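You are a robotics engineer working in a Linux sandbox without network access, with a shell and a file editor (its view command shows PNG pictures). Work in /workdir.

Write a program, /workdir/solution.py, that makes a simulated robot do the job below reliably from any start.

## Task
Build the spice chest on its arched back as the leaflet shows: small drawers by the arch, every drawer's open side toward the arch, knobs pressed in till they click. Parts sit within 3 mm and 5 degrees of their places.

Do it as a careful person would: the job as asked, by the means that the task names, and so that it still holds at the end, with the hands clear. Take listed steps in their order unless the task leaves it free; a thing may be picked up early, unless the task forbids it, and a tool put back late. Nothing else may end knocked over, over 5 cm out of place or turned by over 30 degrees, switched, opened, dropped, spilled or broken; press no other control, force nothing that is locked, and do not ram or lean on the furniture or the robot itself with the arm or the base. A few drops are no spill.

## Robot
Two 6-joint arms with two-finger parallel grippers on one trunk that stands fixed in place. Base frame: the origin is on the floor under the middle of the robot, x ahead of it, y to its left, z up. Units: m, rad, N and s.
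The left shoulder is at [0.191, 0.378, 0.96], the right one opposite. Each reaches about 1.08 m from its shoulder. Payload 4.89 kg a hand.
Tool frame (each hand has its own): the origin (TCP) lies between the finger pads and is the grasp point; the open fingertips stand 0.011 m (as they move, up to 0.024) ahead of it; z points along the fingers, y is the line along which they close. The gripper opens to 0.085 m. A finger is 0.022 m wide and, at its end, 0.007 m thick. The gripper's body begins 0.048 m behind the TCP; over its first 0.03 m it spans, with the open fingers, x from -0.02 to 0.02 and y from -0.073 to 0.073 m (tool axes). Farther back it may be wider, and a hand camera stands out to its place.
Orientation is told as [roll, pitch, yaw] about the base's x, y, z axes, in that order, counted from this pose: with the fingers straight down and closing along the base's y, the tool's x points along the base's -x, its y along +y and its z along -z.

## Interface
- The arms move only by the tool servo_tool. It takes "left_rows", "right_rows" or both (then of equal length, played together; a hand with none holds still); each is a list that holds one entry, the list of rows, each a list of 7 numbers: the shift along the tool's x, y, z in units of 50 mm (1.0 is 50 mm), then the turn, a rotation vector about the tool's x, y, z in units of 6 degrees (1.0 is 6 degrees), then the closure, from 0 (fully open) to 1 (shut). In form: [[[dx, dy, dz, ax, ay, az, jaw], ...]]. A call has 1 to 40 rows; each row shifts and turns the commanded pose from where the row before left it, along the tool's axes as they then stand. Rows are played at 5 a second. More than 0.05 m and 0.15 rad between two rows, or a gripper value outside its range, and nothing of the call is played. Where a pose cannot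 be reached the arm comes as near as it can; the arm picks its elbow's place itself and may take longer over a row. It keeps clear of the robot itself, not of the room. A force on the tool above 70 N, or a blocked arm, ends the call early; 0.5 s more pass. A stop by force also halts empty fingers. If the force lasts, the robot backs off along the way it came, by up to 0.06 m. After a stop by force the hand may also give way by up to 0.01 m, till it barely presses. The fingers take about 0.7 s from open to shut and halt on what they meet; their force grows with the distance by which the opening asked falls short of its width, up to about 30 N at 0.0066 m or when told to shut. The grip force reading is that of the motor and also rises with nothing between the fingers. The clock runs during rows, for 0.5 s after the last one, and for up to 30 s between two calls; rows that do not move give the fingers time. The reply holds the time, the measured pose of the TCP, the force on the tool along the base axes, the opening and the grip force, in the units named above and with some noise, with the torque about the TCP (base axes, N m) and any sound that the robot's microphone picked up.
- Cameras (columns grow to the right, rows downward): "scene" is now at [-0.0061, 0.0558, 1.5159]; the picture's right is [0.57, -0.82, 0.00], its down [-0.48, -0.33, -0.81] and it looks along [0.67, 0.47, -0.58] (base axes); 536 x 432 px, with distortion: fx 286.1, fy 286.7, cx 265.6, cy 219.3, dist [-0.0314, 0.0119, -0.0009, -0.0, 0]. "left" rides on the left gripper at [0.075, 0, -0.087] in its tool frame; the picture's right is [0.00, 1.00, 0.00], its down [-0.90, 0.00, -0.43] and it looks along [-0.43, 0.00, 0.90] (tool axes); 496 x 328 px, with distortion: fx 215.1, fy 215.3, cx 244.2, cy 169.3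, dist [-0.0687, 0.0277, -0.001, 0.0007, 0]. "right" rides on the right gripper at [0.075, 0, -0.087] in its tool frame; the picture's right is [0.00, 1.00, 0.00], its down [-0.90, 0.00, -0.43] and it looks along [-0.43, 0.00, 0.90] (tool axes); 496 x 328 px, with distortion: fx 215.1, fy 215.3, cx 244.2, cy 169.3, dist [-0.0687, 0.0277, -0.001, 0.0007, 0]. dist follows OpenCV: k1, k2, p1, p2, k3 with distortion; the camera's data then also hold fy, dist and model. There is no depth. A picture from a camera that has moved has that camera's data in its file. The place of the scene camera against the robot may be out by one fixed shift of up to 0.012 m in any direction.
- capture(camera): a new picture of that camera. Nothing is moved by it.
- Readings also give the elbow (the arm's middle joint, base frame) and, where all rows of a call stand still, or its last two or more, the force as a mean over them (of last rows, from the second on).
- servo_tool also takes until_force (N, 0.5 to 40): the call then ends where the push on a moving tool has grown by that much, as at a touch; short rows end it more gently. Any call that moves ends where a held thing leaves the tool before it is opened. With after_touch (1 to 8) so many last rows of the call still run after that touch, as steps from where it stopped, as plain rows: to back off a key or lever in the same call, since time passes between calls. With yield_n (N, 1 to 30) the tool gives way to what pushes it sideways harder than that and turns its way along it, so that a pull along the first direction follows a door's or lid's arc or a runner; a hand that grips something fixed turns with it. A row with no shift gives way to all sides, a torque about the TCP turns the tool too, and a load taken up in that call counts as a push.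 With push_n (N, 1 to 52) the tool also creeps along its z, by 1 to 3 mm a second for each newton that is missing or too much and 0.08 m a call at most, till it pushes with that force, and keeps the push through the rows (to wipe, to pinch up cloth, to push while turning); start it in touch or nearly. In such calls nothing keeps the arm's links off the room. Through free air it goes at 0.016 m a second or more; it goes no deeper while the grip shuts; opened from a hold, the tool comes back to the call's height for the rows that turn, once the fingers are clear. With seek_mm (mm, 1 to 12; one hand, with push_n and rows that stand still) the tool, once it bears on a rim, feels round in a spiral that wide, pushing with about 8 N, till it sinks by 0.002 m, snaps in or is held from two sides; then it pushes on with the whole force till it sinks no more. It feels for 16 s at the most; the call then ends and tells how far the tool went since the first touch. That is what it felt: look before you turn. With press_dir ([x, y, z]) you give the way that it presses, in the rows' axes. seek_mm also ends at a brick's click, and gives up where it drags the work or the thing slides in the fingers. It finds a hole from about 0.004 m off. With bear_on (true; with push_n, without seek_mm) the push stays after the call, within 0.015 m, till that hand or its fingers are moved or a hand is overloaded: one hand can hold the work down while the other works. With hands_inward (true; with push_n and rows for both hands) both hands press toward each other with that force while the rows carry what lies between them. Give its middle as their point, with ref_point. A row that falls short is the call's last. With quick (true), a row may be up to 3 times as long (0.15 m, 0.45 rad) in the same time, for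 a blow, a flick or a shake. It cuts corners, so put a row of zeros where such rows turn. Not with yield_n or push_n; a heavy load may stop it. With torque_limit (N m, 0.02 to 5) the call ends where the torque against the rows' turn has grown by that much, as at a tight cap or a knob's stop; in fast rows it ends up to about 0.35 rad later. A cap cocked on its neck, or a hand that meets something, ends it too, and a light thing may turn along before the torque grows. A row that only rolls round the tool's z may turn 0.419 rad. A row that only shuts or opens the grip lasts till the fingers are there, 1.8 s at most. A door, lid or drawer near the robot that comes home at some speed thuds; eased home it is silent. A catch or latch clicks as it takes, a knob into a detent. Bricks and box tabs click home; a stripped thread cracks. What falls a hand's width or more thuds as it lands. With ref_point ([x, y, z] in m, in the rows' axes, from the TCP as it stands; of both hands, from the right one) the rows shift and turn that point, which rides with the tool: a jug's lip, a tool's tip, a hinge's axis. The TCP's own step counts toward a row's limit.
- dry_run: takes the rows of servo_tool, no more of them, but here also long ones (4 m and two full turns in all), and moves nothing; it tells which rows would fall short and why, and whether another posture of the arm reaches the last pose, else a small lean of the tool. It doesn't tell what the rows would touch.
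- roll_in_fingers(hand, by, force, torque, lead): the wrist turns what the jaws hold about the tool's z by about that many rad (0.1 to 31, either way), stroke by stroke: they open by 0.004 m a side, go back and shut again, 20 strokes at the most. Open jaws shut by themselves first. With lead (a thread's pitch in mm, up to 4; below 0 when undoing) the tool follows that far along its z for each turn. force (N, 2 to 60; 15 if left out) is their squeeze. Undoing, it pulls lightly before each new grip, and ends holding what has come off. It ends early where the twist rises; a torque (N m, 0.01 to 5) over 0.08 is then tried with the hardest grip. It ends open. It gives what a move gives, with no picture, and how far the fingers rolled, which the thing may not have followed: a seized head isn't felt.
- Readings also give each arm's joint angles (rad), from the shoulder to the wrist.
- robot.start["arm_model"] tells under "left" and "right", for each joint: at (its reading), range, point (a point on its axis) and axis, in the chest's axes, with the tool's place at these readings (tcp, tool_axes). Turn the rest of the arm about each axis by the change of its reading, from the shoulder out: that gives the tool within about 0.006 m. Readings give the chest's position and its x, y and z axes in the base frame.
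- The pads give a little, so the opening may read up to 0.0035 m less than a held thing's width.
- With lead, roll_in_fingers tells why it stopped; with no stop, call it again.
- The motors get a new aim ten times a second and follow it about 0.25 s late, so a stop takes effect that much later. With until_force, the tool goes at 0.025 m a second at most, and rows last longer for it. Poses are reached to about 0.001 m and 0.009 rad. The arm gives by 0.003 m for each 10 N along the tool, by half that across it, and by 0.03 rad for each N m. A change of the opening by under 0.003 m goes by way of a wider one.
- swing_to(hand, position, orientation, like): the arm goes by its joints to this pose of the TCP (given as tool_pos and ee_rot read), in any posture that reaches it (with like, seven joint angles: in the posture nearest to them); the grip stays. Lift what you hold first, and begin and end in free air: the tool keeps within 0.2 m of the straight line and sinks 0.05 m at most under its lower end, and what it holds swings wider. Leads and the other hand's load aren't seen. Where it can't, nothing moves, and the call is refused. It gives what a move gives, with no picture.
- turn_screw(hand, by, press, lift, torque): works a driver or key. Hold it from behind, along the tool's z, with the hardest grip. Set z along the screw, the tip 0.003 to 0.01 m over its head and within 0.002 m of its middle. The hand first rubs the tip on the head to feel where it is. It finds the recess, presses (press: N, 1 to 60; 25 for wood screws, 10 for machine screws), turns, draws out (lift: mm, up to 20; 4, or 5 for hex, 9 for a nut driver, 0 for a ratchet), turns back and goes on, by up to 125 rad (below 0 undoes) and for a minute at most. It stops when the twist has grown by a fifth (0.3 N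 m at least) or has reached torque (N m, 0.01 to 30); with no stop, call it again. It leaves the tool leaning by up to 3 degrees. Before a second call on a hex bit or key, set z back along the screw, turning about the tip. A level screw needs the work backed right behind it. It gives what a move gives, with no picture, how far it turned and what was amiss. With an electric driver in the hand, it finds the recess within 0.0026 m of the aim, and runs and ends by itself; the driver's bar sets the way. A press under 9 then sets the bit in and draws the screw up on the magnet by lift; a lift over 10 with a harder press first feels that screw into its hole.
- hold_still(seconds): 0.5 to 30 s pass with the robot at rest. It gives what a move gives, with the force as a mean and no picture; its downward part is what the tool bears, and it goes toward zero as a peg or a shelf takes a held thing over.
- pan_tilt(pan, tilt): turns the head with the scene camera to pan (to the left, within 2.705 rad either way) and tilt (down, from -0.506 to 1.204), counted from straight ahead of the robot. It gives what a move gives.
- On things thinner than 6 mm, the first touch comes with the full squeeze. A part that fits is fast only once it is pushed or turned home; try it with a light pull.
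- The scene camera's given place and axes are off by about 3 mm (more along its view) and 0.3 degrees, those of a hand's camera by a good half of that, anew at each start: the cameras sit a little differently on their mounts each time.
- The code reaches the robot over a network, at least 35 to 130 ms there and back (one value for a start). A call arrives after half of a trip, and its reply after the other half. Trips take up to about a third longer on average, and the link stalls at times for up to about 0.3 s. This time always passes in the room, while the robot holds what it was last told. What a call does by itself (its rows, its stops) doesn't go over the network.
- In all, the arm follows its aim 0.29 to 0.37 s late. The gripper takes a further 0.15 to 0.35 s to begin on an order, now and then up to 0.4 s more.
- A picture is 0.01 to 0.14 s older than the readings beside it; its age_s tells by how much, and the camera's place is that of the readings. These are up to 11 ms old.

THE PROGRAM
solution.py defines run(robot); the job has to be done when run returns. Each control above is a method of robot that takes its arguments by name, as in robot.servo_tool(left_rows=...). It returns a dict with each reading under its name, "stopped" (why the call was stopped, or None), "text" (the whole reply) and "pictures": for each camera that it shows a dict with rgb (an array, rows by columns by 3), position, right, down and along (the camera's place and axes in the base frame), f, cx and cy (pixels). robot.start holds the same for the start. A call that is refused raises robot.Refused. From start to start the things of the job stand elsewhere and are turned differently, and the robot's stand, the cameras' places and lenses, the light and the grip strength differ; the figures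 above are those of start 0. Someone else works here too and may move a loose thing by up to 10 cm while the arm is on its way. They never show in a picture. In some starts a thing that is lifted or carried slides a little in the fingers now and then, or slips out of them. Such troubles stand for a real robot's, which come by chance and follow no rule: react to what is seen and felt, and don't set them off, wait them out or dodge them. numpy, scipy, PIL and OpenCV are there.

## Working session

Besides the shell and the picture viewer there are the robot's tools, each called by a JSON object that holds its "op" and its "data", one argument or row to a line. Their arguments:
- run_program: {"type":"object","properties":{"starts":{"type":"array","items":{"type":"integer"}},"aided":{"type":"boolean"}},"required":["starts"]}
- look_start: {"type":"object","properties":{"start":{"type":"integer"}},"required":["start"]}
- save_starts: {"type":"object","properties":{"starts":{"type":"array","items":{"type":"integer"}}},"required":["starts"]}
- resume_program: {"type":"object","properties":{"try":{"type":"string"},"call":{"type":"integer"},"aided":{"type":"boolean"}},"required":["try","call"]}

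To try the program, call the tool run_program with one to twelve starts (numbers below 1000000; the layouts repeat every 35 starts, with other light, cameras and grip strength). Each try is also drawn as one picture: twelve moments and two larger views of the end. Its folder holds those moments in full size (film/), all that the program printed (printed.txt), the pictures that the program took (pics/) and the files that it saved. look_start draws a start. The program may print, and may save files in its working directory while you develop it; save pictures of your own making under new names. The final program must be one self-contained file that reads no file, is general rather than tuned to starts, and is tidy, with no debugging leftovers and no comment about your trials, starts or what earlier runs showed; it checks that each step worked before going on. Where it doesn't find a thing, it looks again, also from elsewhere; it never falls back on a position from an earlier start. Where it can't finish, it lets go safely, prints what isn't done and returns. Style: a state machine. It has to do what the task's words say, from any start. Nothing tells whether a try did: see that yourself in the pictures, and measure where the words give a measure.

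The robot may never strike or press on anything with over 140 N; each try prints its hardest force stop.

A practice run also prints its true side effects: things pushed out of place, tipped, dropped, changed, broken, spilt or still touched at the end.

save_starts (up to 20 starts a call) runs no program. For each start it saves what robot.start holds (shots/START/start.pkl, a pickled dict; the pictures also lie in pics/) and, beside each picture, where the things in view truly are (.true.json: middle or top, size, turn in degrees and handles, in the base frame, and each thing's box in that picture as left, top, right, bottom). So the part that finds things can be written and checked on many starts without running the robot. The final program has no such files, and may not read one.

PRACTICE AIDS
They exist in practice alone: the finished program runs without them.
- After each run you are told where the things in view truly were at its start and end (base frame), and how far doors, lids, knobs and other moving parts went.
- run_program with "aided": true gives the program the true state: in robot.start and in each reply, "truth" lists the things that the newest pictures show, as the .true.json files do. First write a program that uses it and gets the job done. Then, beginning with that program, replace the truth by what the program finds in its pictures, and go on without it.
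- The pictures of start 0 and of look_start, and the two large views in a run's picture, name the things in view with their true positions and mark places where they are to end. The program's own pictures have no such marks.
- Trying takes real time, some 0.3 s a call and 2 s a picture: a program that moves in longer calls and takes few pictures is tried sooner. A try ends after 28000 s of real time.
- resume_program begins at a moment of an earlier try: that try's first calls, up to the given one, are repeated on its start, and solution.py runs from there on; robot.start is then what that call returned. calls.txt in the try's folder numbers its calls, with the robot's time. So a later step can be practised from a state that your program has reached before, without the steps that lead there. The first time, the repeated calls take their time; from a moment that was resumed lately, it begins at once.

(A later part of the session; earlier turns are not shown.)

```bash
cd /workdir; cat dev/src/00_about.py dev/src/10_geometry.py dev/src/20_parts.py
```

```text
"""Builds the spice chest on its arched back, in the leaflet's order: sides, dovetailed boards,
shelf, dividers, drawers, knobs.

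The hand cameras find the parts by fitting models of their edges to the pictures. One hand then
puts each part in while the other one watches. The states are the methods of `Assembly`:

    locate -> calibrate -> survey -> choose
    choose -> make_room -> draw_near                    the back is slid within reach
    choose -> select -> pick -> dispatch                the next part is taken up
    select -> nudge                                     if it lies where the fingers have no room
    dispatch -> hand_over | set_down                    if its grip will not do for building
    dispatch -> carry -> align -> enter -> slide_home -> check
    choose -> survey | inspect | press                  if a part is lost, in doubt or not down
    any state -> recover -> choose                      after a step that did not work out
    choose -> withdraw                                  the end
"""

import functools
import itertools
from collections import Counter, namedtuple

import cv2
import numpy as np
from scipy.linalg import block_diag
from scipy.optimize import linear_sum_assignment
from scipy.spatial.transform import Rotation

# --------------------------------------------------------------------------------------
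# Geometry. A pose is a 4 x 4 matrix; a box is a pose and three half sizes.
# --------------------------------------------------------------------------------------

MM = 0.001
X, Y, UP = np.eye(3)
SIGNS = np.array(list(itertools.product((-1.0, 1.0), repeat=3)))


def norm(v):
    return np.linalg.norm(v, axis=-1)


def unit(v):
    v = np.asarray(v, float)
    return v / np.maximum(norm(v), 1e-12)[..., None]


def turn(vector):
    return cv2.Rodrigues(np.asarray(vector, float))[0]


def rotvec(R):
    return Rotation.from_matrix(R[:3, :3]).as_rotvec()


def pose(p=(0, 0, 0), R=np.eye(3)):
    T = np.eye(4)
    T[:3, :3], T[:3, 3] = R, p
    return T


def flat_pose(x, y, z, yaw=0.0):
    return pose((x, y, z), turn(UP * yaw))


def spun(T, angle):
    return T @ flat_pose(0, 0, 0, angle)


def inv(T):
    return pose(-T[:3, :3].T @ T[:3, 3], T[:3, :3].T)


def apply(T, points):
    return np.asarray(points) @ T[:3, :3].T + T[:3, 3]


def local(T, points):
    return (np.asarray(points) - T[:3, 3]) @ T[:3, :3]


def shifted(T, by):
    return pose(T[:3, 3] + by, T[:3, :3])


def at_height(T, z):
    return shifted(T, UP * (z - T[2, 3]))


def turned_about(T, point, vector):
    return pose(point, turn(vector)) @ pose(-np.asarray(point)) @ T


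def heading(v):
    return float(np.arctan2(v[1], v[0]))


def direction(azimuth):
    return np.array([np.cos(azimuth), np.sin(azimuth), 0.0])


def angle_between(a, b):
    return float(np.arccos(np.clip(unit(a) @ unit(b), -1, 1)))


def cross(a, b):
    return np.array([a[1] * b[2] - a[2] * b[1], a[2] * b[0] - a[0] * b[2], a[0] * b[1] - a[1] * b[0]])


def swing(a, b):
    """The shortest rotation vector that takes direction a to direction b."""
    return unit(cross(a, b)) * angle_between(a, b)


def axes(z, y):
    """The rotation with this z axis and with its y axis as near to y as may be."""
    z = unit(z)
    x = unit(cross(y, z))
    return np.column_stack([x, cross(z, x), z])


def spaced(ends, count):
    """Points spread evenly between pairs of ends."""
    t = (np.arange(count)[:, None] + 0.5) / count
    return ends[..., :1, :] * (1 - t) + ends[..., 1:, :] * t


def bar(a, b, half_x, half_y, y=Y):
    """The box that runs from point a to point b."""
    a, b = np.asarray(a, float), np.asarray(b, float)
    return pose((a + b) / 2, axes(b - a, y)), np.array([half_x, half_y, norm(b - a) / 2])


def moved_boxes(T, boxes):
    return [(T @ B, half) for B, half in boxes]


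def corners(boxes):
    return np.vstack([apply(T, SIGNS * half) for T, half in boxes])


def box_points(boxes, spacing):
    """Points that cover the faces of the boxes."""
    out = []
    for T, half in boxes:
        ticks = [np.linspace(-1, 1, int(np.ceil(2 * h / spacing)) + 1) for h in half]
        grid = np.stack(np.meshgrid(*ticks), -1).reshape(-1, 3)
        out.append(apply(T, grid[np.abs(grid).max(1) > 0.999] * half))
    return np.vstack(out)


def clearance(boxes, others, enough=0.05):
    """The least gap between two sets of boxes, by separating axes; negative in overlap."""
    if not boxes or not others:
        return enough
    (A, a), (B, b) = (map(np.array, zip(*group)) for group in (boxes, others))
    i, j = np.nonzero(norm(A[:, None, :3, 3] - B[:, :3, 3]) < norm(a)[:, None] + norm(b) + enough)
    U, V = A[i, :3, :3], B[j, :3, :3]
    skew = np.cross(U[..., None], V[:, :, None], axis=1).reshape(-1, 3, 9) + 1e-9
    ways = unit(np.concatenate([U, V, skew], 2).transpose(0, 2, 1))
    apart = np.abs(ways @ (A[i] - B[j])[:, :3, 3:])
    gaps = apart - np.abs(ways @ U) @ a[i, :, None] - np.abs(ways @ V) @ b[j, :, None]
    return gaps.max(1).min(initial=enough)


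def hidden(eye, points, boxes):
    """Which points lie well within a box, or have one between them and the eye."""
    if not boxes:
        return np.zeros(len(points), bool)
    T, half = map(np.array, zip(*boxes))
    start = T[:, :3, :3].transpose(0, 2, 1) @ (np.transpose(points) - T[:, :3, 3:])
    ray = T[:, :3, :3].transpose(0, 2, 1) @ (eye[:, None] - T[:, :3, 3:]) - start + 1e-12
    middle, within = -start / ray, (half[..., None] - 0.3 * MM) / np.abs(ray)
    enter, leave = (middle - within).max(1), (middle + within).min(1)
    return ((enter < leave) & (leave * norm(eye - points) > 2 * MM) & (enter < 1)).any(0)


# --------------------------------------------------------------------------------------
# The parts. A part's frame lies in its middle: x along it, z up as it sits in the chest,
# and grooves, sockets or the open side toward +y. The chest's frame lies on the back's
# upper face, midway between the dowels, with y toward the arch.
# --------------------------------------------------------------------------------------

DEPTH = 70 * MM  # of the carcass, its boards and the drawers
BACK_THICKNESS = 9 * MM
DOWEL_X, DOWEL_Y, DOWEL_HEIGHT = 100 * MM, 31 * MM, 12 * MM
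RACK_FLOOR, RACK_HEIGHT = 6 * MM, 16 * MM
BEVEL_HEIGHT, BEVEL_WIDTH = 4, 1.5  # mm
STEM_LENGTH, KNOB_HEAD = 10 * MM, 9 * MM  # the head's middle lies so far above the knob's


def rectangle(half_x, half_y):
    return [(-half_x, half_y), (-half_x, -half_y), (half_x, -half_y), (half_x, half_y)]


def hole(x, y, radius):
    return [(x + radius * np.cos(a), y - radius * np.sin(a)) for a in np.arange(12) * np.pi / 6]


class Shape:
    """A part's bounding box and its edges, sampled to points. Sizes are given in mm."""

    def __init__(self, name, material, size, middle=(0, 0, 0)):
        self.name, self.material = name, material
        self.half = np.array(size) * MM / 2
        self.boxes = [(pose(np.array(middle) * MM), self.half)]
        # For each sample: its point, the edge's direction, then for both faces that meet
        # there the normal and the way across the face to its far edge.
        self.edges = np.zeros((0, 6, 3))

    def edges_from(self, eye):
        return self.edges

    def add_edge(self, a, b, *faces):
        count = max(1, round(norm(b - a) / 3))
        for t in (np.arange(count) + 0.5) / count:
            row = [(a + t * (b - a)) * MM, unit(b - a), faces[0], faces[1] * MM, faces[2], faces[3] * MM]
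            self.edges = np.concatenate([self.edges, [row]])

    def add_prism(self, outline, low, high, top=True, bottom=True, uprights=True):
        """An upright prism; the outline runs with the wood on its left."""
        points = np.column_stack([outline, np.zeros(len(outline))])
        for a, b, c in zip(points, np.roll(points, -1, 0), np.roll(points, -2, 0)):
            out, next_out = cross(unit(b - a), UP), cross(unit(c - b), UP)
            if top:
                self.add_edge(a + high * UP, b + high * UP, UP, -9 * out, out, (low - high) * UP)
            if bottom:
                self.add_edge(a + low * UP, b + low * UP, -UP, -9 * out, out, (high - low) * UP)
            if uprights and cross(out, next_out)[2] > 0.5:
                self.add_edge(b + low * UP, b + high * UP, out, a - b, next_out, c - b)
        return self

    def add_bevel(self, end):
        """The upper (+1) or lower (-1) end of a box that is bevelled all round there."""
        half = self.half / MM
        points = np.column_stack([rectangle(*half[:2]), np.full(4, end * (half[2] - BEVEL_HEIGHT))])
        for a, b in zip(points, np.roll(points, -1, 0)):
            out = cross(unit(b - a), UP)
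            slope = end * BEVEL_HEIGHT * UP - BEVEL_WIDTH * out
            normal = unit(BEVEL_HEIGHT * out + end * BEVEL_WIDTH * UP)
            self.add_edge(a, b, out, -9 * end * UP, normal, 3 * slope)
            self.add_edge(a + slope, b + slope, end * UP, -9 * out, normal, -3 * slope)
        return self


class Turned(Shape):
    """A part turned on a lathe; its edges are its outline as it shows from the eye."""

    def __init__(self, name, material, profile):
        z, radius = np.array(profile, float).T
        super().__init__(name, material, (2 * radius.max(), 2 * radius.max(), np.ptp(z)))
        self.z = np.linspace(z[0], z[-1], 61) * MM
        self.radius = np.interp(self.z, z * MM, radius * MM)

    def edges_from(self, eye):
        sight = unit(eye)
        aside = unit(cross(UP, sight) + 1e-9)
        upward, onward = cross(sight, aside), cross(UP, aside)
        sine, cosine = upward[2], np.copysign(max(abs(sight[2]), 0.07), sight[2])
        middle, extent = self.z * sine, self.radius * abs(cosine)
        low, high = (middle - extent).min(), (middle + extent).max()
        levels = low + (high - low) * (1 - np.cos(np.linspace(0.08, np.pi - 0.08, 22))) / 2
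        offsets = (levels[:, None] - middle) / cosine
        widths = np.sqrt(np.maximum(self.radius ** 2 - offsets ** 2, 0))
        widest = np.arange(len(levels)), widths.argmax(1)
        spine = np.outer(self.z[widest[1]], UP) + np.outer(offsets[widest], onward)
        flank = np.outer(widths[widest], aside)
        points = np.vstack([spine + flank, (spine - flank)[::-1]])
        inward = unit(np.cross(sight, np.roll(points, -1, 0) - np.roll(points, 1, 0)))
        front = np.broadcast_to(sight, points.shape)
        return np.stack([points, np.cross(inward, sight), front, 9 * MM * inward, -front, 9 * MM * inward], 1)


def board_shape(name, length, shoulders, thickness, notches=(), end=0):
    """Notches are (middle, width at the face, width at the bottom, depth)."""
    outline = rectangle(shoulders / 2, thickness / 2)
    for x, mouth, bottom, deep in sorted(notches, reverse=True):
        y = thickness / 2
        outline += [(x + mouth / 2, y), (x + bottom / 2, y - deep), (x - bottom / 2, y - deep), (x - mouth / 2, y)]
    shape = Shape(name, "cherry", (length, thickness, 70))
    shape.add_prism(outline, -35, 35, uprights=end < thickness)
    if end:
        shape.add_prism(rectangle(length / 2, end / 2), -31, 31, top=False, bottom=False)
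    return shape


def box_shape(name, size, holes, bevel=0):
    x, y, z = np.array(size) / 2
    shape = Shape(name, "pine", size).add_prism(rectangle(x, y), bevel - z, z, bottom=not bevel)
    for at in holes:
        shape.add_prism(hole(at, 0, 4.8), -z, z, bottom=False, uprights=False)
    return shape.add_bevel(-1) if bevel else shape


def back_shape():
    radius = (106 ** 2 + 34 ** 2) / (2 * 34)
    angles = np.linspace(1, -1, 25) * np.arcsin(106 / radius)
    arch = [(radius * np.sin(a), 110 - radius * (1 - np.cos(a))) for a in angles]
    shape = Shape("arched back", "cherry", (212, 186, 9), middle=(0, 17, -4.5))
    shape.add_prism([(-106, -76), (106, -76)] + arch, -9, 0, uprights=False)
    for x, y in rectangle(DOWEL_X, DOWEL_Y):
        shape.boxes.append(bar((x, y, 0), (x, y, DOWEL_HEIGHT), 3 * MM, 3 * MM))
    return shape.add_prism(hole(0, 94, 4.8), -9, 0, bottom=False, uprights=False)


GROOVES = [(x, 8.6, 8.6, 3) for x in (-32.67, 32.67)]
BACK = back_shape()
SIDE = board_shape("side", 152, 152, 12, [(-62, 7.6, 10.8, 6), (0, 10.6, 10.6, 4), (62, 7.6, 10.8, 6)])
PLAIN = board_shape("plain dovetailed board", 199, 187, 12, end=10)
GROOVED = board_shape("grooved dovetailed board", 199, 187, 12, GROOVES, end=10)
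SHELF = board_shape("shelf", 195, 191, 10, GROOVES, end=10)
DIVIDER = Shape("divider", "cherry", (56, 8, 70)).add_prism(rectangle(28, 4), -31, 31, top=False, bottom=False)
DIVIDER.add_bevel(1).add_bevel(-1)
WIDE = box_shape("wide drawer", (186, 50, 70), [0], BEVEL_HEIGHT)
SMALL = box_shape("small drawer", (56, 50, 70), [0], BEVEL_HEIGHT)
BLOCK = box_shape("knob block", (190, 48, 22), [-67.5, -22.5, 22.5, 67.5])
KNOB = Turned("knob", "walnut", [(-15, 3.7), (-13, 4.5), (-5.2, 4.5), (-5, 7.5), (-1.5, 5.4), (2, 5.4),
                                 (5.5, 9.8), (9, 10.5), (12.5, 10), (14.2, 7.5), (15, 3)])
BOARDS = (SIDE, PLAIN, GROOVED, SHELF, DIVIDER)
DRAWERS = (WIDE, SMALL)
# The ways round that a part's box looks the same: as it is, and turned over about x, y and z.
FLIPS = [np.diag([*signs, 1.0]) for signs in ((1, 1, 1), (1, -1, -1), (-1, 1, -1), (-1, -1, 1))]
WRONG_FLIPS = {SIDE: [1, 2, 3], GROOVED: [1, 3], SHELF: [1, 3], WIDE: [1, 2, 3], SMALL: [1, 2, 3]}

# entry: how far above home the part engages; touch: the push (N) that it takes without turning in the fingers
Place = namedtuple("Place", "shape x y z spins entry touch")
QUARTER = np.pi / 2
DRAWER_PLACES = [Place(SMALL, x * 65.33 * MM, 30.5 * MM, DEPTH / 2, (0,), DEPTH, 4) for x in (-1, 1, 0)]
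DRAWER_PLACES.append(Place(WIDE, 0, -30.5 * MM, DEPTH / 2, (0,), DEPTH, 2.5))
LEAFLET = [Place(SIDE, DOWEL_X, 0, DEPTH / 2, (QUARTER,), DOWEL_HEIGHT, 8),
           Place(SIDE, -DOWEL_X, 0, DEPTH / 2, (-QUARTER,), DOWEL_HEIGHT, 8),
           Place(PLAIN, 0, -62 * MM, DEPTH / 2, (0, np.pi), DEPTH, 2.5),
           Place(GROOVED, 0, 62 * MM, DEPTH / 2, (np.pi,), DEPTH, 2.5),
           Place(SHELF, 0, 0, DEPTH / 2, (0,), DEPTH, 2.5),
           *(Place(DIVIDER, x * 32.67 * MM, 30.5 * MM, DEPTH / 2, (QUARTER, -QUARTER), DEPTH, 4) for x in (-1, 1)),
           *DRAWER_PLACES,
           *(Place(KNOB, drawer.x, drawer.y, DEPTH + KNOB.half[2] - STEM_LENGTH,
                   tuple(np.arange(16) * np.pi / 8), STEM_LENGTH, 4) for drawer in DRAWER_PLACES)]
KIT = Counter([BACK, BLOCK] + [place.shape for place in LEAFLET])


def place_poses(back_pose, place):
    return [back_pose @ flat_pose(place.x, place.y, place.z, spin) for spin in place.spins]


class Part:
    """A shape and where it was last seen. It moves with its carrier: a hand or the back."""

    def __init__(self, shape, T):
        self.shape, self.offset, self.carrier = shape, T, None
        self.evidence = np.zeros(len(FLIPS))  # for each way round that it may be

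    @property
    def T(self):
        return self.carrier.T @ self.offset if self.carrier else self.offset

    @T.setter
    def T(self, T):
        self.offset = inv(self.carrier.T) @ T if self.carrier else T

    def ride(self, carrier):
        self.carrier, self.T = carrier, self.T

    @property
    def p(self):
        return self.T[:3, 3]

    @property
    def boxes(self):
        return moved_boxes(self.T, self.shape.boxes)

    @property
    def certainty(self):
        """How much more speaks for the part being this way round than any wrong one."""
        return self.evidence[0] - self.evidence[WRONG_FLIPS.get(self.shape, [])].max(initial=-np.inf)


def boxes_of(parts, *but):
    return [box for part in parts if part not in but for box in part.boxes]
```

```bash
cd /workdir; cat dev/src/30_arms.py dev/src/40_views.py dev/src/50_fitting.py
```

```text
# --------------------------------------------------------------------------------------
# The arms: kinematics, the room that they take up, and motion.
# --------------------------------------------------------------------------------------

OPEN = 0.085
FINGERS_DOWN = np.diag([-1.0, 1.0, -1.0])
CAMERA_ALONG = unit([-0.4297, 0, 0.903])
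CAMERA = pose((0.075, 0, -0.087), np.column_stack([Y, cross(CAMERA_ALONG, Y), CAMERA_ALONG]))
CLEAR_SIGHT = unit([-0.24, 0, 0.97])  # tool axes: the middle of what the fingers leave free
LINKS = 6  # the last of an arm's boxes, which stand for its links
ROW_SHIFT, ROW_TURN = 0.05, np.radians(6)


def fingertip(width):
    """How far the fingertips stand ahead of the TCP at this opening."""
    return min(0.024, np.sqrt(0.0572 ** 2 - (width / 2 - 0.005) ** 2) - 0.0321)


@functools.lru_cache(maxsize=None)
def hand_boxes(width):
    """The gripper, its camera and the wrist, in the tool frame."""
    tip, gap = fingertip(width), width / 2
    boxes = [bar((0, 0, -0.062), (0, 0, -0.1), 0.036, 0.045),
             bar((0, 0, -0.1), (0, 0, -0.2), 0.04, 0.04),
             (CAMERA @ pose((0, 0, -0.014)), np.array([0.03, 0.018, 0.014]))]
    elbow = 0.056 + 0.25 * gap, -0.055 - 0.55 * gap
    links = [((gap + 0.0038, tip), (gap + 0.0038, tip - 0.038), 0.011, 0.0038),
             ((gap + 0.009, tip - 0.016), (gap + 0.016, tip - 0.05), 0.0135, 0.005),
             ((gap + 0.015, tip - 0.036), (gap + 0.015, tip - 0.058), 0.018, 0.015),
             ((gap + 0.008, tip - 0.045), (0.013, -0.083), 0.0195, 0.007),
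             ((gap + 0.024, tip - 0.048), elbow, 0.0135, 0.009),
             (elbow, (0.03, -0.092), 0.0135, 0.009)]
    for side in (-1, 1):
        for a, b, half_x, half_y in links:
            boxes.append(bar((0, side * a[0], a[1]), (0, side * b[0], b[1]), half_x, half_y))
    return boxes


class Arm:
    """One arm with its hand; its link lengths come from the robot's own arm model."""

    def __init__(self, rig, name):
        self.rig, self.name = rig, name
        self.jaw = 0.0
        self.mount = np.eye(4)  # correction of the hand camera's given place
        self.cast = np.zeros(3)  # that camera's colour cast, as logarithms
        model = rig.readings["arm_model"][name]
        point, axis, tcp = (np.array(model[key]) for key in ("point", "axis", "tcp"))
        across = axis[1]
        self.base = point[0] + rig.readings["chest position"]
        self.upper = norm(np.cross(point[3] - point[1], across))
        self.fore = norm(np.cross(point[4] - point[3], across))
        self.wrist = abs((tcp - point[5]) @ axis[5])
        self.tool = abs((tcp - point[5]) @ axis[6])
        self.offset = (point[5] - point[0]) @ across

    def read(self, what):
        return self.rig.readings[f"{self.name}_{what}"]

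    @property
    def T(self):
        R = Rotation.from_euler("xyz", self.read("ee_rot")).as_matrix()
        return pose(self.read("tool_pos"), R @ FINGERS_DOWN)

    @property
    def width(self):
        return self.read("gripper_width")

    @property
    def other(self):
        return self.rig.right if self is self.rig.left else self.rig.left

    def bearing(self, point):
        return heading(np.asarray(point) - self.base)

    def wrist_frame(self, p, z):
        """The wrist's centre, the normal of the arm's plane and the last link but one."""
        centre = p - self.tool * z
        d = centre - self.base
        azimuth = heading(d) - np.arcsin(np.clip(self.offset / np.hypot(d[0], d[1]), -1, 1))
        across = direction(azimuth + np.pi / 2)
        return centre, across, unit(cross(z, across))

    def posture(self, T):
        """Spare reach (m), the last joint's angle, and nearness to the wrist's singularity."""
        z = T[:3, 2]
        centre, across, link = self.wrist_frame(T[:3, 3], z)
        stretch = norm(centre - self.wrist * link - self.offset * across - self.base)
        spin = np.arctan2(cross(link, T[:3, 0]) @ z, -link @ T[:3, 0])
        return self.upper + self.fore - stretch, spin, abs(z @ across)

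    def reaches(self, T, spare=0.008, askew=0.8):
        left, spin, singular = self.posture(T)
        radius = norm((T[:3, 3] - self.tool * T[:3, 2] - self.base)[:2])
        return spare <= left < 0.54 and radius > 0.28 and abs(spin) < 2.93 and singular < askew

    def within_reach(self, T, spare=0.012):
        """The pose, drawn toward the shoulder as far as it must be."""
        return shifted(T, -1.2 * max(0, spare - self.posture(T)[0]) * direction(self.bearing(T[:3, 3])))

    def boxes(self, T=None, width=None):
        """The hand and the arm's links in the base frame."""
        T = self.T if T is None else T
        width = self.width if width is None else width
        z = T[:3, 2]
        centre, across, link = self.wrist_frame(T[:3, 3], z)
        knuckle = centre - self.wrist * link
        inward = self.offset * across
        span = knuckle - inward - self.base
        d = norm(span)
        along = (d * d + self.upper ** 2 - self.fore ** 2) / (2 * d)
        rise = np.sqrt(max(self.upper ** 2 - along ** 2, 0))
        elbow = self.base + unit(span) * along + cross(unit(span), across) * rise
        return moved_boxes(T, hand_boxes(round(width, 3))) + [
            bar(centre + 0.06 * z, centre - 0.06 * z, 0.042, 0.042, link),
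            bar(centre, knuckle - 0.06 * link, 0.042, 0.042, across),
            bar(knuckle, knuckle - 1.4 * inward, 0.042, 0.042, UP),
            bar(knuckle - inward, elbow, 0.045, 0.045, across),
            bar(elbow - 0.4 * inward, elbow + 1.5 * inward, 0.062, 0.062, UP),
            bar(elbow + inward, self.base + inward, 0.058, 0.058, across)]

    def line(self, A, B, step):
        """Poses from A to B, at most one row apart; the last joint stays within its range."""
        spin_a, spin_b = self.posture(A)[1], self.posture(B)[1]
        tilt = swing(A[:3, 2], B[:3, 2])

        def between(t):
            p, z = A[:3, 3] * (1 - t) + B[:3, 3] * t, turn(tilt * t) @ A[:3, 2]
            x = turn(-z * (spin_a * (1 - t) + spin_b * t)) @ -self.wrist_frame(p, z)[2]
            return pose(p, axes(z, cross(z, x)))

        count = max(1, int(np.ceil(norm(B[:3, 3] - A[:3, 3]) / step)))
        while True:
            poses = [between(i / count) for i in range(count + 1)]
            worst = max(norm(rotvec(inv(a) @ b)) for a, b in zip(poses, poses[1:]))
            if worst <= 0.14 or count > 400:
                return poses[1:]
            count = max(count + 1, int(count * worst / 0.14))

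    def path(self, goals, step=0.045):
        poses = [self.T]
        for goal in goals:
            poses += self.line(poses[-1], goal, step)
        return poses

    def rows(self, goals, step=0.045):
        poses = self.path(goals, step)
        steps = [inv(a) @ b for a, b in zip(poses, poses[1:])]
        return [[*(D[:3, 3] / ROW_SHIFT).tolist(), *(rotvec(D) / ROW_TURN).tolist(), self.jaw]
                for D in steps]

    def still(self, count):
        return [[0.0] * 6 + [self.jaw]] * count

    def move(self, *goals, step=0.045, rest=0, **options):
        """Goes through the goals in straight lines. Tells why it was stopped, or None."""
        return self.rig.play({self: self.rows(goals, step) + self.still(rest)}, **options)

    def settle(self, goal, points=((0, 0, 0),), within=0.7 * MM, tries=4):
        """Corrects the pose till these points of the tool frame are over their places."""
        for _ in range(tries):
            error = apply(goal, points) - apply(self.T, points)
            if norm(error * (1, 1, 0.5)).max() < within:
                break
            self.move(goal)

    def set_jaw(self, width):
        self.jaw = float(np.clip(1 - width / OPEN, 0, 1))

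    def grip(self, width):
        self.set_jaw(width)
        self.rig.play({self: self.still(2)})

    def looking(self, target, distance, azimuth, elevation):
        """The tool pose whose camera sees the target along this azimuth, downward by elevation."""
        pitch = elevation - np.arctan2(CLEAR_SIGHT[2], -CLEAR_SIGHT[0])
        R = turn(UP * azimuth) @ turn(Y * pitch) @ FINGERS_DOWN
        return pose(target - R @ (distance * CLEAR_SIGHT + CAMERA[:3, 3]), R)


class Rig:
    """The robot: both arms, the cameras and the newest readings."""

    def __init__(self, robot):
        self.robot, self.readings = robot, robot.start
        self.heard = ""
        self.left, self.right = Arm(self, "left"), Arm(self, "right")
        self.arms = (self.left, self.right)

    def play(self, rows, **options):
        """Plays the rows of one or both arms. Tells why it was stopped, or None."""
        count = max(map(len, rows.values()))
        rows = {arm: own + arm.still(count - len(own)) for arm, own in rows.items()}
        for first in range(0, count, 40):
            call = {f"{arm.name}_rows": [own[first:first + 40]] for arm, own in rows.items()}
            self.readings = self.robot.servo_tool(**call, **options)
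            self.heard += str(self.readings.get("heard", ""))
            if self.readings["stopped"]:
                break
        return self.readings["stopped"]

    def views(self):
        return [self.view(arm) for arm in self.arms]

    def view(self, arm=None):
        """A new picture from this arm's hand camera, or from the scene camera."""
        camera = arm.name if arm else "scene"
        picture = self.robot.capture(camera=camera)["pictures"][camera]
        return View(picture, arm, self.left.boxes() + self.right.boxes())


# --------------------------------------------------------------------------------------
# Pictures.
# --------------------------------------------------------------------------------------

CHERRY_HUE = np.array([0.44, 0, -0.38])  # logarithms of red, green and blue over green


def ramp(value, low, high):
    return np.clip((value - low) / (high - low), 0, 1)


class View:
    """A picture with its camera, what the robot hides in it, and a map of each material."""

    def __init__(self, picture, arm, robot_boxes):
        self.arm = arm
        self.rgb = np.asarray(picture["rgb"], np.float32)
        self.linear = (self.rgb / 255) ** 2.2
        self.size = np.array(self.rgb.shape[1::-1])
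        self.focal = np.array([picture["f"], picture.get("fy", picture["f"])])
        self.centre = np.array([picture["cx"], picture["cy"]])
        self.distortion = np.array(picture.get("dist", np.zeros(5)), float)
        self.given = pose(picture["position"], axes(picture["along"], picture["down"]))
        if arm:
            self.given = arm.T @ CAMERA
        self.free = 1 - self.cover(robot_boxes, 3)
        self.tones = np.log(cv2.GaussianBlur(self.rgb, (0, 0), 0.6) + 6)
        red, green, blue = np.moveaxis(self.tones - np.float32(arm.cast if arm else 0), 2, 0)
        warmth = red - green - 0.4 * (green - blue)
        self.maps = {
            "cherry": ramp(warmth, 0.1, 0.22),
            "walnut": ramp(warmth, 0.025, 0.115) * ramp(-warmth, -0.3, -0.24) * ramp(-red, -5.4, -5.15),
            "pine": ramp(green, 4.4, 4.8) * ramp(-warmth, -0.2, -0.1) * ramp(red - green, -0.05, -0.01),
        }

    @property
    def T(self):
        return self.given @ self.arm.mount if self.arm else self.given

    @property
    def eye(self):
        return self.T[:3, 3]

    def pixels(self, q):
        """Pixels of points given in the camera's own frame."""
        depth = np.maximum(q[..., 2], 1e-4)
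        x, y = q[..., 0] / depth, q[..., 1] / depth
        shrink = np.minimum(1, 4 / np.sqrt(x * x + y * y + 1e-12))
        x, y = x * shrink, y * shrink
        r = np.minimum(x * x + y * y, 3)
        k1, k2, p1, p2, k3 = self.distortion
        gain = 1 + r * (k1 + r * (k2 + r * k3))
        u = x * gain + 2 * p1 * x * y + p2 * (r + 2 * x * x)
        v = y * gain + 2 * p2 * x * y + p1 * (r + 2 * y * y)
        return np.stack([u, v], -1) * self.focal + self.centre

    def project(self, points):
        return self.pixels(local(self.T, points))

    def rays(self, uv):
        """The directions, in the base frame, in which these pixels look."""
        flat = cv2.undistortPoints(((uv - self.centre) / self.focal).reshape(-1, 1, 2), np.eye(3), self.distortion)
        return unit(np.insert(flat.reshape(uv.shape), 2, 1, -1)) @ self.T[:3, :3].T

    def cover(self, boxes, grow):
        """A picture that is 1 where the boxes show, grown by so many pixels."""
        mask = np.zeros(self.rgb.shape[:2], np.uint8)
        for box in boxes:
            q = local(self.T, box_points([box], box[1].max() / 2))
            uv = self.pixels(q[q[:, 2] > 0.015])
            if len(uv) > 2:
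                cv2.fillConvexPoly(mask, cv2.convexHull(uv.round().astype(np.int32)), 1)
        return cv2.dilate(mask, np.ones((2 * grow + 1,) * 2, np.uint8)).astype(np.float32)


def sample(image, uv, smooth=cv2.INTER_LINEAR):
    """The image's values at these pixels; 0 outside of it."""
    values = np.zeros(uv.shape[:-1] + image.shape[2:], image.dtype)
    for first in range(0, len(uv), 30000):
        where, out = uv[first:first + 30000].astype(np.float32), values[first:first + 30000]
        out[:] = cv2.remap(image, where.reshape(len(where), -1, 2), None, smooth).reshape(out.shape)
    return values


def colour_cast(views, back):
    """By how much the back's face differs in these views from the usual hue of cherry."""
    points = apply(back.T, np.mgrid[-8:9, -6:8, :1].reshape(3, -1).T * 0.01)
    casts = [np.zeros(3)]
    for view in views:
        uv = view.project(points)
        tones = sample(view.tones, uv)[(sample(view.free, uv) > 0.99) & (sample(view.rgb, uv).max(1) < 250)]
        casts += list(tones - tones[:, 1:2] - CHERRY_HUE)
    return np.clip(np.median(casts, 0), -0.1, 0.1)


# --------------------------------------------------------------------------------------
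# Fitting the parts' edges to pictures.
# --------------------------------------------------------------------------------------

EDGE_NOISE = 1.0  # pixels
VIEW_SPREAD = np.diag(np.repeat([0.3 * MM, 0.001], 3))
MOUNT_SPREAD = np.diag(np.repeat([3 * MM, 0.005], 3))


def visible_edges(part, view, blockers):
    """The part's edge samples that show clearly: points, pixels, normals, inward signs."""
    edges = part.shape.edges_from(local(part.T, view.eye)) @ part.T[:3, :3].T
    points = edges[:, 0] + part.p
    uv = view.project(points)
    facing = np.einsum("nfk,nk->nf", edges[:, (2, 4)], unit(view.eye - points)) > 0
    faint = facing.all(1) & ((edges[:, 2] * edges[:, 4]).sum(1) > 0.8)
    keep = facing.any(1) & ~faint & (uv > 6).all(1) & (uv < view.size - 7).all(1)
    edges, points, uv, facing = edges[keep], points[keep], uv[keep], facing[keep]
    if not len(points):
        return points, uv, uv, np.zeros(0)
    along = view.project(points + MM * edges[:, 1]) - uv
    normal = unit(along)[:, ::-1] * (1, -1)
    across = view.project(points[:, None] + edges[:, (3, 5)]) - uv[:, None]
    breadth = np.einsum("nfk,nk->nf", across, normal) * facing
    sliver = ((np.abs(breadth) > 0.3) & (np.abs(breadth) < 2.2)).any(1)
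    widest = breadth[np.arange(len(uv)), np.abs(breadth).argmax(1)]
    end_on = np.abs((edges[:, 1] * unit(view.eye - points)).sum(1)) > 0.95
    blockers = list(blockers) + part.boxes * (part.shape is not KNOB)
    keep = ~sliver & ~end_on & (sample(view.free, uv) > 0.99) & ~hidden(view.eye, points, blockers)
    return points[keep], uv[keep], normal[keep], np.sign(widest[keep])


def find_edges(view, material, uv, normal, inward, reach):
    """How far along each normal the picture's edge lies, and how clear it is (0 to 1)."""
    steps = np.arange(-reach - 2, reach + 2.1, 0.5)
    line = uv[:, None] + steps[:, None] * normal[:, None]
    aside = 0.6 * normal[:, None, ::-1] * (1, -1)
    profile = sum(sample(view.linear, line + s * aside, cv2.INTER_CUBIC) for s in (-1, 1)) / 2
    slope = norm(profile[:, 2:] - profile[:, :-2])
    level = np.maximum(profile, 0) + 0.004
    contrast = norm((level[:, 6:] - level[:, :-6]) / (level[:, 6:] + level[:, :-6]))
    before, here, after = slope[:, 1:-3], slope[:, 2:-2], slope[:, 3:-1]
    behind = line[:, 3:-3] + 2 * (inward[:, None] * normal)[:, None]
    wood = sample(view.maps[material], behind)
    clear = ramp(contrast, 0.07, 0.35) * (0.25 + 0.75 * wood) * ((here >= before) & (here > after))
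    best = np.arange(len(uv)), (clear * np.exp(-0.5 * (steps[3:-3] / reach) ** 2)).argmax(1)
    bend = np.minimum(before[best] - 2 * here[best] + after[best], -1e-9)
    return steps[3:-3][best[1]] + np.clip(0.25 * (before[best] - after[best]) / bend, -0.5, 0.5), clear[best]


def small_motion(v):
    return pose(v[:3], turn(v[3:]))


def fit(loose, views, fixed=(), blockers=(), reaches=(5, 3, 1.5, 1.5), calibrate=()):
    """Moves parts till their edges lie on those in the pictures.

    `loose` maps each part to how far it may be off. `fixed` parts steady the pictures and
    their carriers. The cameras of the arms in `calibrate` are refitted as well.
    """
    parts = list(loose) + list(fixed)
    spreads = {**loose, **dict.fromkeys(views, VIEW_SPREAD), **dict.fromkeys(calibrate, MOUNT_SPREAD)}
    column = {thing: np.arange(6 * i, 6 * i + 6) for i, thing in enumerate(spreads)}
    total = np.zeros(6 * len(spreads))
    for reach in reaches:
        terms = []
        for view, part in itertools.product(views, parts):
            points, uv, normal, inward = visible_edges(part, view, [*blockers, *boxes_of(parts, part)])
            if len(points) < 4:
                continue
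            q = local(view.T, points)
            pull = np.einsum("nak,nk->na", view.pixels(q[:, None] + 1e-5 * np.eye(3)) - uv[:, None], normal) / 1e-5
            slopes = dict.fromkeys((view, view.arm), -np.hstack([pull, np.cross(q, pull)]))
            pull = pull @ view.T[:3, :3].T
            for body in loose.keys() & {part, part.carrier}:
                slopes[body] = np.hstack([pull, np.cross(points - body.p, pull)])
            things = [thing for thing in slopes if thing in column]
            terms.append((np.concatenate([column[thing] for thing in things]),
                          np.hstack([slopes[thing] @ spreads[thing] for thing in things]),
                          *find_edges(view, part.shape.material, uv, normal, inward, reach)))
        change = np.zeros(len(total))
        for scale in (1, 0.5, 0.3, 0.25):
            H, b = np.eye(len(total)), -total
            for own, J, offset, clear in terms:
                weight = clear / (1 + ((J @ change[own] - offset) / (scale * reach)) ** 2) ** 2 / EDGE_NOISE ** 2
                H[np.ix_(own, own)] += (J.T * weight) @ J
                b[own] += J.T @ (weight * offset)
            change = np.linalg.solve(H, b)
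        for part in loose:
            total[column[part]] += change[column[part]]
            part.T = pose(part.p) @ small_motion(loose[part] @ change[column[part]]) @ pose(-part.p) @ part.T
        for arm in calibrate:
            total[column[arm]] += change[column[arm]]
            arm.mount = arm.mount @ small_motion(MOUNT_SPREAD @ change[column[arm]])


class Support(namedtuple("Support", "share count")):
    """The share of a part's visible edge samples that the pictures bear out, and their number."""

    @property
    def score(self):
        return (self.share - 0.45) * self.count


def support(part, views, blockers=()):
    hits = []
    for view in views:
        points, uv, normal, inward = visible_edges(part, view, blockers)
        if len(points):
            offset, clear = find_edges(view, part.shape.material, uv, normal, inward, 1.5)
            hits += list(ramp(clear, 0, 0.5) * ramp(-np.abs(offset), -1.5, -0.5))
    return Support(float(sum(hits) / (len(hits) + 3)), len(hits))


def on_bench(shift=0.02, lift=1.5 * MM, tilt=0.004):
    """How far a part that stands on something level may be off."""
    return np.diag([shift, shift, lift, tilt, tilt, 10 * shift])


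def anyhow():
    """How far a part that lies or leans in any way may be off."""
    return on_bench(0.02, 0.02, 0.2)


def in_hand(arm):
    """How far a part between two flat pads may be off."""
    R = arm.T[:3, :3]
    return block_diag(R, R) @ np.diag([3 * MM, 0.4 * MM, 3 * MM, 0.01, 0.05, 0.008])
```

```bash
cd /workdir; sed -n 1,330p dev/src/90_job.py
```

```text
# --------------------------------------------------------------------------------------
# The job, as a state machine: each state is a method that returns the next state.
# --------------------------------------------------------------------------------------

USUAL_TABLE_HEIGHT = 0.74
# Where to look, from the middle of the kit, and for what first.
SURVEY = {(-0.03, 0.25): BOARDS, (-0.12, 0.25): BOARDS, (0.07, 0.25): BOARDS,
          (-0.05, -0.2): DRAWERS, (-0.05, -0.4): DRAWERS,
          (0.12, -0.2): (KNOB,), (0.12, -0.38): (KNOB,), (0, 0): (BACK,), (0.13, -0.05): (), (0, -0.56): (),
          (-0.13, -0.05): (), (0, 0.42): ()}
PROBES = np.array([(0, 0), (0, 0.8), (0, -0.8), (0.9, 0), (-0.9, 0), (1, 1.5), (-1, -1.5), (-1, 1.5), (1, -1.5)]) * MM
TROUBLES_PER_GRIP, TROUBLES_PER_PART, TROUBLES_IN_ALL, VAIN_SEARCHES = 3, 14, 50, 4


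class Assembly:
    def __init__(self, robot):
        self.rig = Rig(robot)
        self.bench = Bench(self.rig)
        self.done = {}  # the part that was put in each place
        self.seated = set()  # those that were seen, heard or felt to be all the way down
        self.clicked = set()  # the knobs that were heard to snap in
        self.lost = []  # parts to be looked for, where they last were
        self.grip = None  # the grip that is to be taken next
        self.held = None  # the grip that is in force
        self.push = None  # the push that is to free a part
        self.goal = None  # where the held part goes next
        self.seat = None  # the pose that it is to have in the chest's frame
        self.origin = None  # where it was taken from
        self.spots = []  # where else it may be put down
        self.within_reach = self.in_doubt = self.given_up = False
        self.troubles, self.troubles_with_grip, self.vain_searches = Counter(), 0, 0

    @property
    def place(self):
        return next((place for place in LEAFLET if place not in self.done), None)

    @property
    def proud(self):
        """The first place whose part is not known to be down."""
        return next((place for place, part in self.done.items() if part not in self.seated), None)

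    @property
    def askew(self):
        """By how much to look from another side than at the last attempt."""
        return (0, 0.4, -0.4)[self.troubles[self.place] % 3]

    def run(self):
        state = self.locate
        while state:
            try:
                state = state()
            except (Trouble, self.rig.robot.Refused) as trouble:
                print(f"{state.__name__}: {trouble}")
                state = self.after_trouble(state)
        self.report()

    def after_trouble(self, state):
        """The state that follows a step that did not work out."""
        if state == self.withdraw:
            return None
        if self.given_up:
            return self.withdraw
        self.count_trouble()
        return self.recover if len(self.bench.outline) else self.locate

    def count_trouble(self):
        self.troubles[self.place] += 1
        self.troubles_with_grip += 1
        if self.troubles[self.place] > TROUBLES_PER_PART or sum(self.troubles.values()) > TROUBLES_IN_ALL:
            self.given_up = True

    def report(self):
        left = Counter(place.shape.name for place in LEAFLET if self.done.get(place) not in self.seated)
        if left:
            print("Not done: " + ", ".join(f"{count} x {name}" for name, count in left.items()))
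        else:
            print("Not done: the last check of the chest." if self.in_doubt else "The spice chest is built.")

    # ---- Looking round ---------------------------------------------------------------

    def locate(self):
        """Finds the kit with the head's camera, then the back and the table's height."""
        bench, attempt = self.bench, sum(self.troubles.values())
        if attempt:
            self.rig.readings = self.rig.robot.pan_tilt(pan=(0, 0.7, -0.7)[(attempt - 1) % 3], tilt=0.7)
        scene = self.rig.view()
        plane = Plane((0, 0), 1.1, USUAL_TABLE_HEIGHT + 0.02, 0.005)
        uv, weight = plane.seen(scene)
        cherry = cv2.GaussianBlur(sample(scene.maps["cherry"], uv) * (weight > 0), (0, 0), 30)
        if cherry.max() < 0.04:
            raise Trouble("the kit is not in sight")
        centre = plane.points.reshape(-1, 3)[cherry.argmax()].astype(float)
        bench.frame = flat_pose(*centre[:2], USUAL_TABLE_HEIGHT, heading(centre))
        bench.unseen = [(bench.frame, np.array([0.25, 1.0, 0.1]))]
        views = [scene]
        for arm, aside in zip(self.rig.arms, (0.0, -0.16)):
            target = apply(bench.frame, (0, aside, 0))
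            views += bench.look(arm, target, 0.42, [arm.bearing(target)], 0.95, arm.other.boxes())
        for height in (0, -0.02, 0.02, -0.04, 0.04, -0.06, 0.06):
            bench.frame = at_height(bench.frame, USUAL_TABLE_HEIGHT + height)
            for T in match_outline(BACK, views, centre, 0.33, bench.z + BACK_THICKNESS, 2, []):
                back = Part(BACK, T)
                fit({back: on_bench(lift=0.01)}, views[1:], reaches=(8, 5, 3, 1.5), calibrate=self.rig.arms)
                if support(back, views[1:]).share > 0.7:
                    bench.add(back)
                    return self.calibrate
                for arm in self.rig.arms:
                    arm.mount = np.eye(4)
        raise Trouble("the back is not in sight")

    def calibrate(self):
        """Looks at the back from many sides, to learn how the cameras sit on the hands."""
        bench, back = self.bench, self.bench.back
        views = []
        for arm in self.rig.arms:
            bearing = arm.bearing(back.p)
            nearer = back.p - direction(bearing) * max(0, norm(back.p - arm.base) - 0.83)
            for target, azimuth, elevation in ((nearer, -1.5, 1.3), (back.p, -0.7, 0.7), (back.p, 0.7, 0.7),
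                                               (nearer, 1.5, 1.3)):
                views += bench.look(arm, target, 0.28, [bearing + azimuth + self.askew], elevation)
            bench.park(arm)
        if fit_cameras(self.rig, back, views).share < (FOUND if self.troubles else CLEAN):
            self.bench = Bench(self.rig)
            raise Trouble("the views of the back do not agree")
        for arm in self.rig.arms:
            arm.cast = colour_cast([view for view in views if view.arm is arm], back)
        frame = flat_pose(*back.p[:2], back.p[2] - BACK_THICKNESS, heading(back.p))
        bench.frame = frame @ pose(X * local(frame, bench.frame[:3, 3])[0])
        return self.survey

    def survey(self):
        """Looks over the table, one stretch after another, till the parts needed now are found."""
        bench, views = self.bench, []
        needed = {BACK, self.place.shape, *(part.shape for part in self.lost)}
        if bench.unseen:
            needed.update(BOARDS + DRAWERS)
        points = {**{tuple(local(bench.frame, part.p)[:2]): (part.shape,) for part in self.lost}, **SURVEY}
        last_seen = local(bench.frame, self.lost[0].p)[:2] if self.lost else None
        while points and needed & set(bench.missing):
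            if self.lost:
                point = min(points, key=lambda point: norm(point - last_seen))
            else:
                point = max(points, key=lambda point: bool(needed & set(bench.missing) & set(points[point])))
            del points[point]
            target = apply(bench.frame, (*point, 0.04))
            fresh = bench.look_round(target, 0.3 if bench.unseen else 0.25, self.askew)
            if fresh:
                views += fresh
                self.lost += review(bench, fresh)
                identify(bench, views, target, 0.22, strict=not self.vain_searches)
            if not bench.rack:
                self.note_rack()
        bench.unseen = []
        if not bench.back or not bench.loose(self.place.shape):
            self.vain_searches += 1
            self.given_up = self.vain_searches >= VAIN_SEARCHES
            raise Trouble(f"the {(self.place.shape if bench.back else BACK).name} is not to be found")
        self.lost, self.vain_searches = [], 0
        return self.choose

    def note_rack(self):
        """The rack lies under the boards, and square to the table."""
        bench = self.bench
        boards = bench.loose(*BOARDS)
        if len(boards) < 6:
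            return
        across = np.median([part.T[:3, 1] * np.sign(part.T[:3, 1] @ bench.frame[:3, 0]) for part in boards], 0)
        middle = np.median([part.p for part in boards], 0)
        frame = flat_pose(*middle[:2], bench.z, heading(across))
        depths = local(frame, [part.p for part in boards])[:, 0]
        frame = frame @ pose(X * (depths.min() + depths.max()) / 2)
        bench.rack = [(frame, np.array([max(0.14, np.ptp(depths) / 2 + 0.025), 0.08, RACK_HEIGHT]))]
        bench.outline = np.vstack([bench.outline, corners(bench.rack)])
        bench.frame = frame @ pose(Y * local(frame, bench.frame[:3, 3])[1])

    def forget(self, part):
        """Takes a part off the bench, to be looked for anew."""
        part.ride(None)
        self.bench.parts.remove(part)
        self.lost.append(part)
        if part.shape is BACK:
            self.within_reach = False

    # ---- Deciding what comes next ----------------------------------------------------

    def choose(self):
        """Sees to what is most pressing; the leaflet's next step comes last."""
        bench = self.bench
        if (self.in_doubt or self.proud) and not self.given_up:
            return self.inspect if self.in_doubt else self.press
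        if self.held:
            return self.dispatch
        if self.place is None or self.given_up:
            return self.withdraw
        if self.lost or bench.unseen or not bench.back or not bench.loose(self.place.shape):
            return self.survey
        return self.select if self.within_reach else self.make_room

    def select(self):
        """Picks out the next part and a grip: one to build with, else one to hand it over or lay it anew."""
        bench, place = self.bench, self.place
        parts = sorted(bench.loose(place.shape), key=lambda part: local(bench.frame, part.p)[0])
        for part, vacant in itertools.product(parts, (other for other in LEAFLET if other not in self.done)):
            if has_fallen_into(bench, part, vacant):
                self.note_built(part, vacant)
                self.in_doubt = True
                return self.choose
        chest = bench.back.boxes + boxes_of(bench.built)
        parts = [part for part in parts if clearance(part.boxes, chest) < 3 * MM] or parts
        spots = functools.lru_cache(maxsize=None)(lambda part: free_spots(bench, part))
        plans = ((building_holds, lambda grip: goal_in_chest(bench, grip, place)),
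                 (any_holds, lambda grip: handover(bench, grip, place)),
                 (any_holds, lambda grip: goal_on_table(bench, grip, spots(grip.part))),
                 (any_holds, lambda grip: handover(bench, grip, place, and_back=True)))
        for (holds, onward), part in itertools.product(plans, parts):
            for grip in grips(bench, part, holds(part.shape), self.troubles[place]):
                if onward(grip) is not None:
                    self.grip, self.spots = grip, spots(part)
                    return self.pick
        for from_above, part in itertools.product((False, True), sorted(parts, key=lambda part: abs(part.T[2, 2]))):
            for self.push in pushes(bench, part, from_above):
                return self.nudge
        self.forget(parts[0])
        raise Trouble(f"there is no way to grip the {place.shape.name}")

    def dispatch(self):
        """Sends the held part to its place if this grip allows it, else to the other hand or to the table."""
        bench, grip, place = self.bench, self.held, self.place
        wanted = self.within_reach and place.shape is grip.part.shape and not self.given_up
        spots = self.spots + [[self.origin]]
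        if self.troubles_with_grip >= TROUBLES_PER_GRIP:
            spots = [[self.origin]] + self.spots
        elif wanted:
            goal = goal_in_chest(bench, grip, place)
            if goal is not None:
                self.seat = inv(bench.back.T) @ goal
                return self.carry
            passing = handover(bench, grip, place)
            if not passing and goal_on_table(bench, grip, self.spots) is None:
                passing = handover(bench, grip, place, and_back=True)
            if passing:
                self.goal, self.grip = passing
                return self.hand_over
        self.goal = goal_on_table(bench, grip, spots)
        if self.goal is None:
            self.troubles_with_grip = 0
            raise Trouble(f"there is no room to put the {grip.part.shape.name} down")
        return self.set_down

    def make_room(self):
        """Clears the way along which the back is to be drawn within reach."""
        bench, back = self.bench, self.bench.back
        self.goal, way, in_the_way = work_place(bench)
        for part in in_the_way:
            self.spots = free_spots(bench, part, way)
            for self.grip in grips(bench, part, any_holds(part.shape)):
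                if goal_on_table(bench, self.grip, self.spots) is not None:
                    return self.pick
        if in_the_way:
            self.forget(in_the_way[0])
            raise Trouble(f"the {in_the_way[0].shape.name} is in the way and cannot be put aside")
        if norm(self.goal[:3, 3] - back.p) < 0.01:
            self.within_reach = True
            return self.choose
        depth = DOWEL_HEIGHT - 3 * MM
        holds = [hold for x in (-DOWEL_X, DOWEL_X) for hold in holds_about(
            np.array([x, 0, DOWEL_HEIGHT - depth / 2]), -UP, Y, 2 * DOWEL_Y + 6 * MM, depth, (0, 0.12, 0.24))]
        for self.grip in grips(bench, back, holds):
            if usable(bench, self.grip, self.goal):
                return self.draw_near
        self.forget(back)
        raise Trouble("the back is out of reach")

    def draw_near(self):
        """Slides the back over the table by two of its dowels."""
        back, arm, _ = self.grip
        self.grasp()
        stopped = arm.move(at_height(self.goal @ inv(back.offset), arm.T[2, 3]), step=0.012)
        self.let_go()
        if stopped:
            self.forget(back)
            raise Trouble("the back did not come along")
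        return self.choose

    # ---- Taking and leaving a part ---------------------------------------------------

    def grasp(self):
        """Takes a last look at the part and closes the hand on it."""
        part, arm, hold = self.grip
        views = self.bench.look_round(part.p, 0.2, self.askew) if is_lying_knob(part.shape, part.T) else []
        arm.set_jaw(max(opening(hold), 0.05))
        self.bench.go(arm, arm.within_reach(backed_off(part.T @ hold.T, hold.depth + STAND_OFF)), rest=1)
        try:
            self.last_look(views)
            self.close_in()
        except Trouble:
            if not part.carrier:
                self.forget(part)
            raise
        part.ride(arm)
        closing = part.offset[:3, :3] @ hold.T[:3, 1]
        part.offset = turned_about(part.offset, np.zeros(3), swing(closing, Y))
        part.offset[1, 3] = inv(hold.T)[1, 3]
        self.held, self.troubles_with_grip = Grip(part, arm, hold._replace(width=arm.width)), 0

    def last_look(self, views):
        bench, (part, arm, _) = self.bench, self.grip
        moved = False
        if part.carrier:
            seen = fit_in_hand(bench, part, self.rig.views())
        else:
            before, view, blockers = part.T, self.rig.view(arm), bench.others(part) + bench.rack
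            part.T = best_fit(part, [before], on_bench(4 * MM, 0.5 * MM), views + [view], blockers)[1]
            seen = support(part, [view], blockers)
            moved = norm(part.p - before[:3, 3]) > 0.012 or norm(rotvec(inv(before) @ part.T)) > 0.3
        if moved or (seen.share < LOST + 0.1 and seen.count > 20):
            raise Trouble(f"the {part.shape.name} is no longer where it was")

    def close_in(self):
        part, arm, hold = self.grip
        tool = part.T @ hold.T
        arm.set_jaw(opening(hold))
        arm.move(backed_off(tool, hold.depth + 8 * MM), step=0.015)
        if arm.move(tool, step=0.005, until_force=8) and norm(arm.T[:3, 3] - tool[:3, 3]) > 2 * MM:
            raise Trouble(f"the fingers met something on their way to the {part.shape.name}")
        arm.settle(tool, within=1.1 * MM, tries=2)
        arm.grip(0)
        if abs(arm.width + 0.5 * MM - hold.width) > hold.play + 0.5 * MM:
            raise Trouble(f"the fingers did not close on the {part.shape.name}")
```

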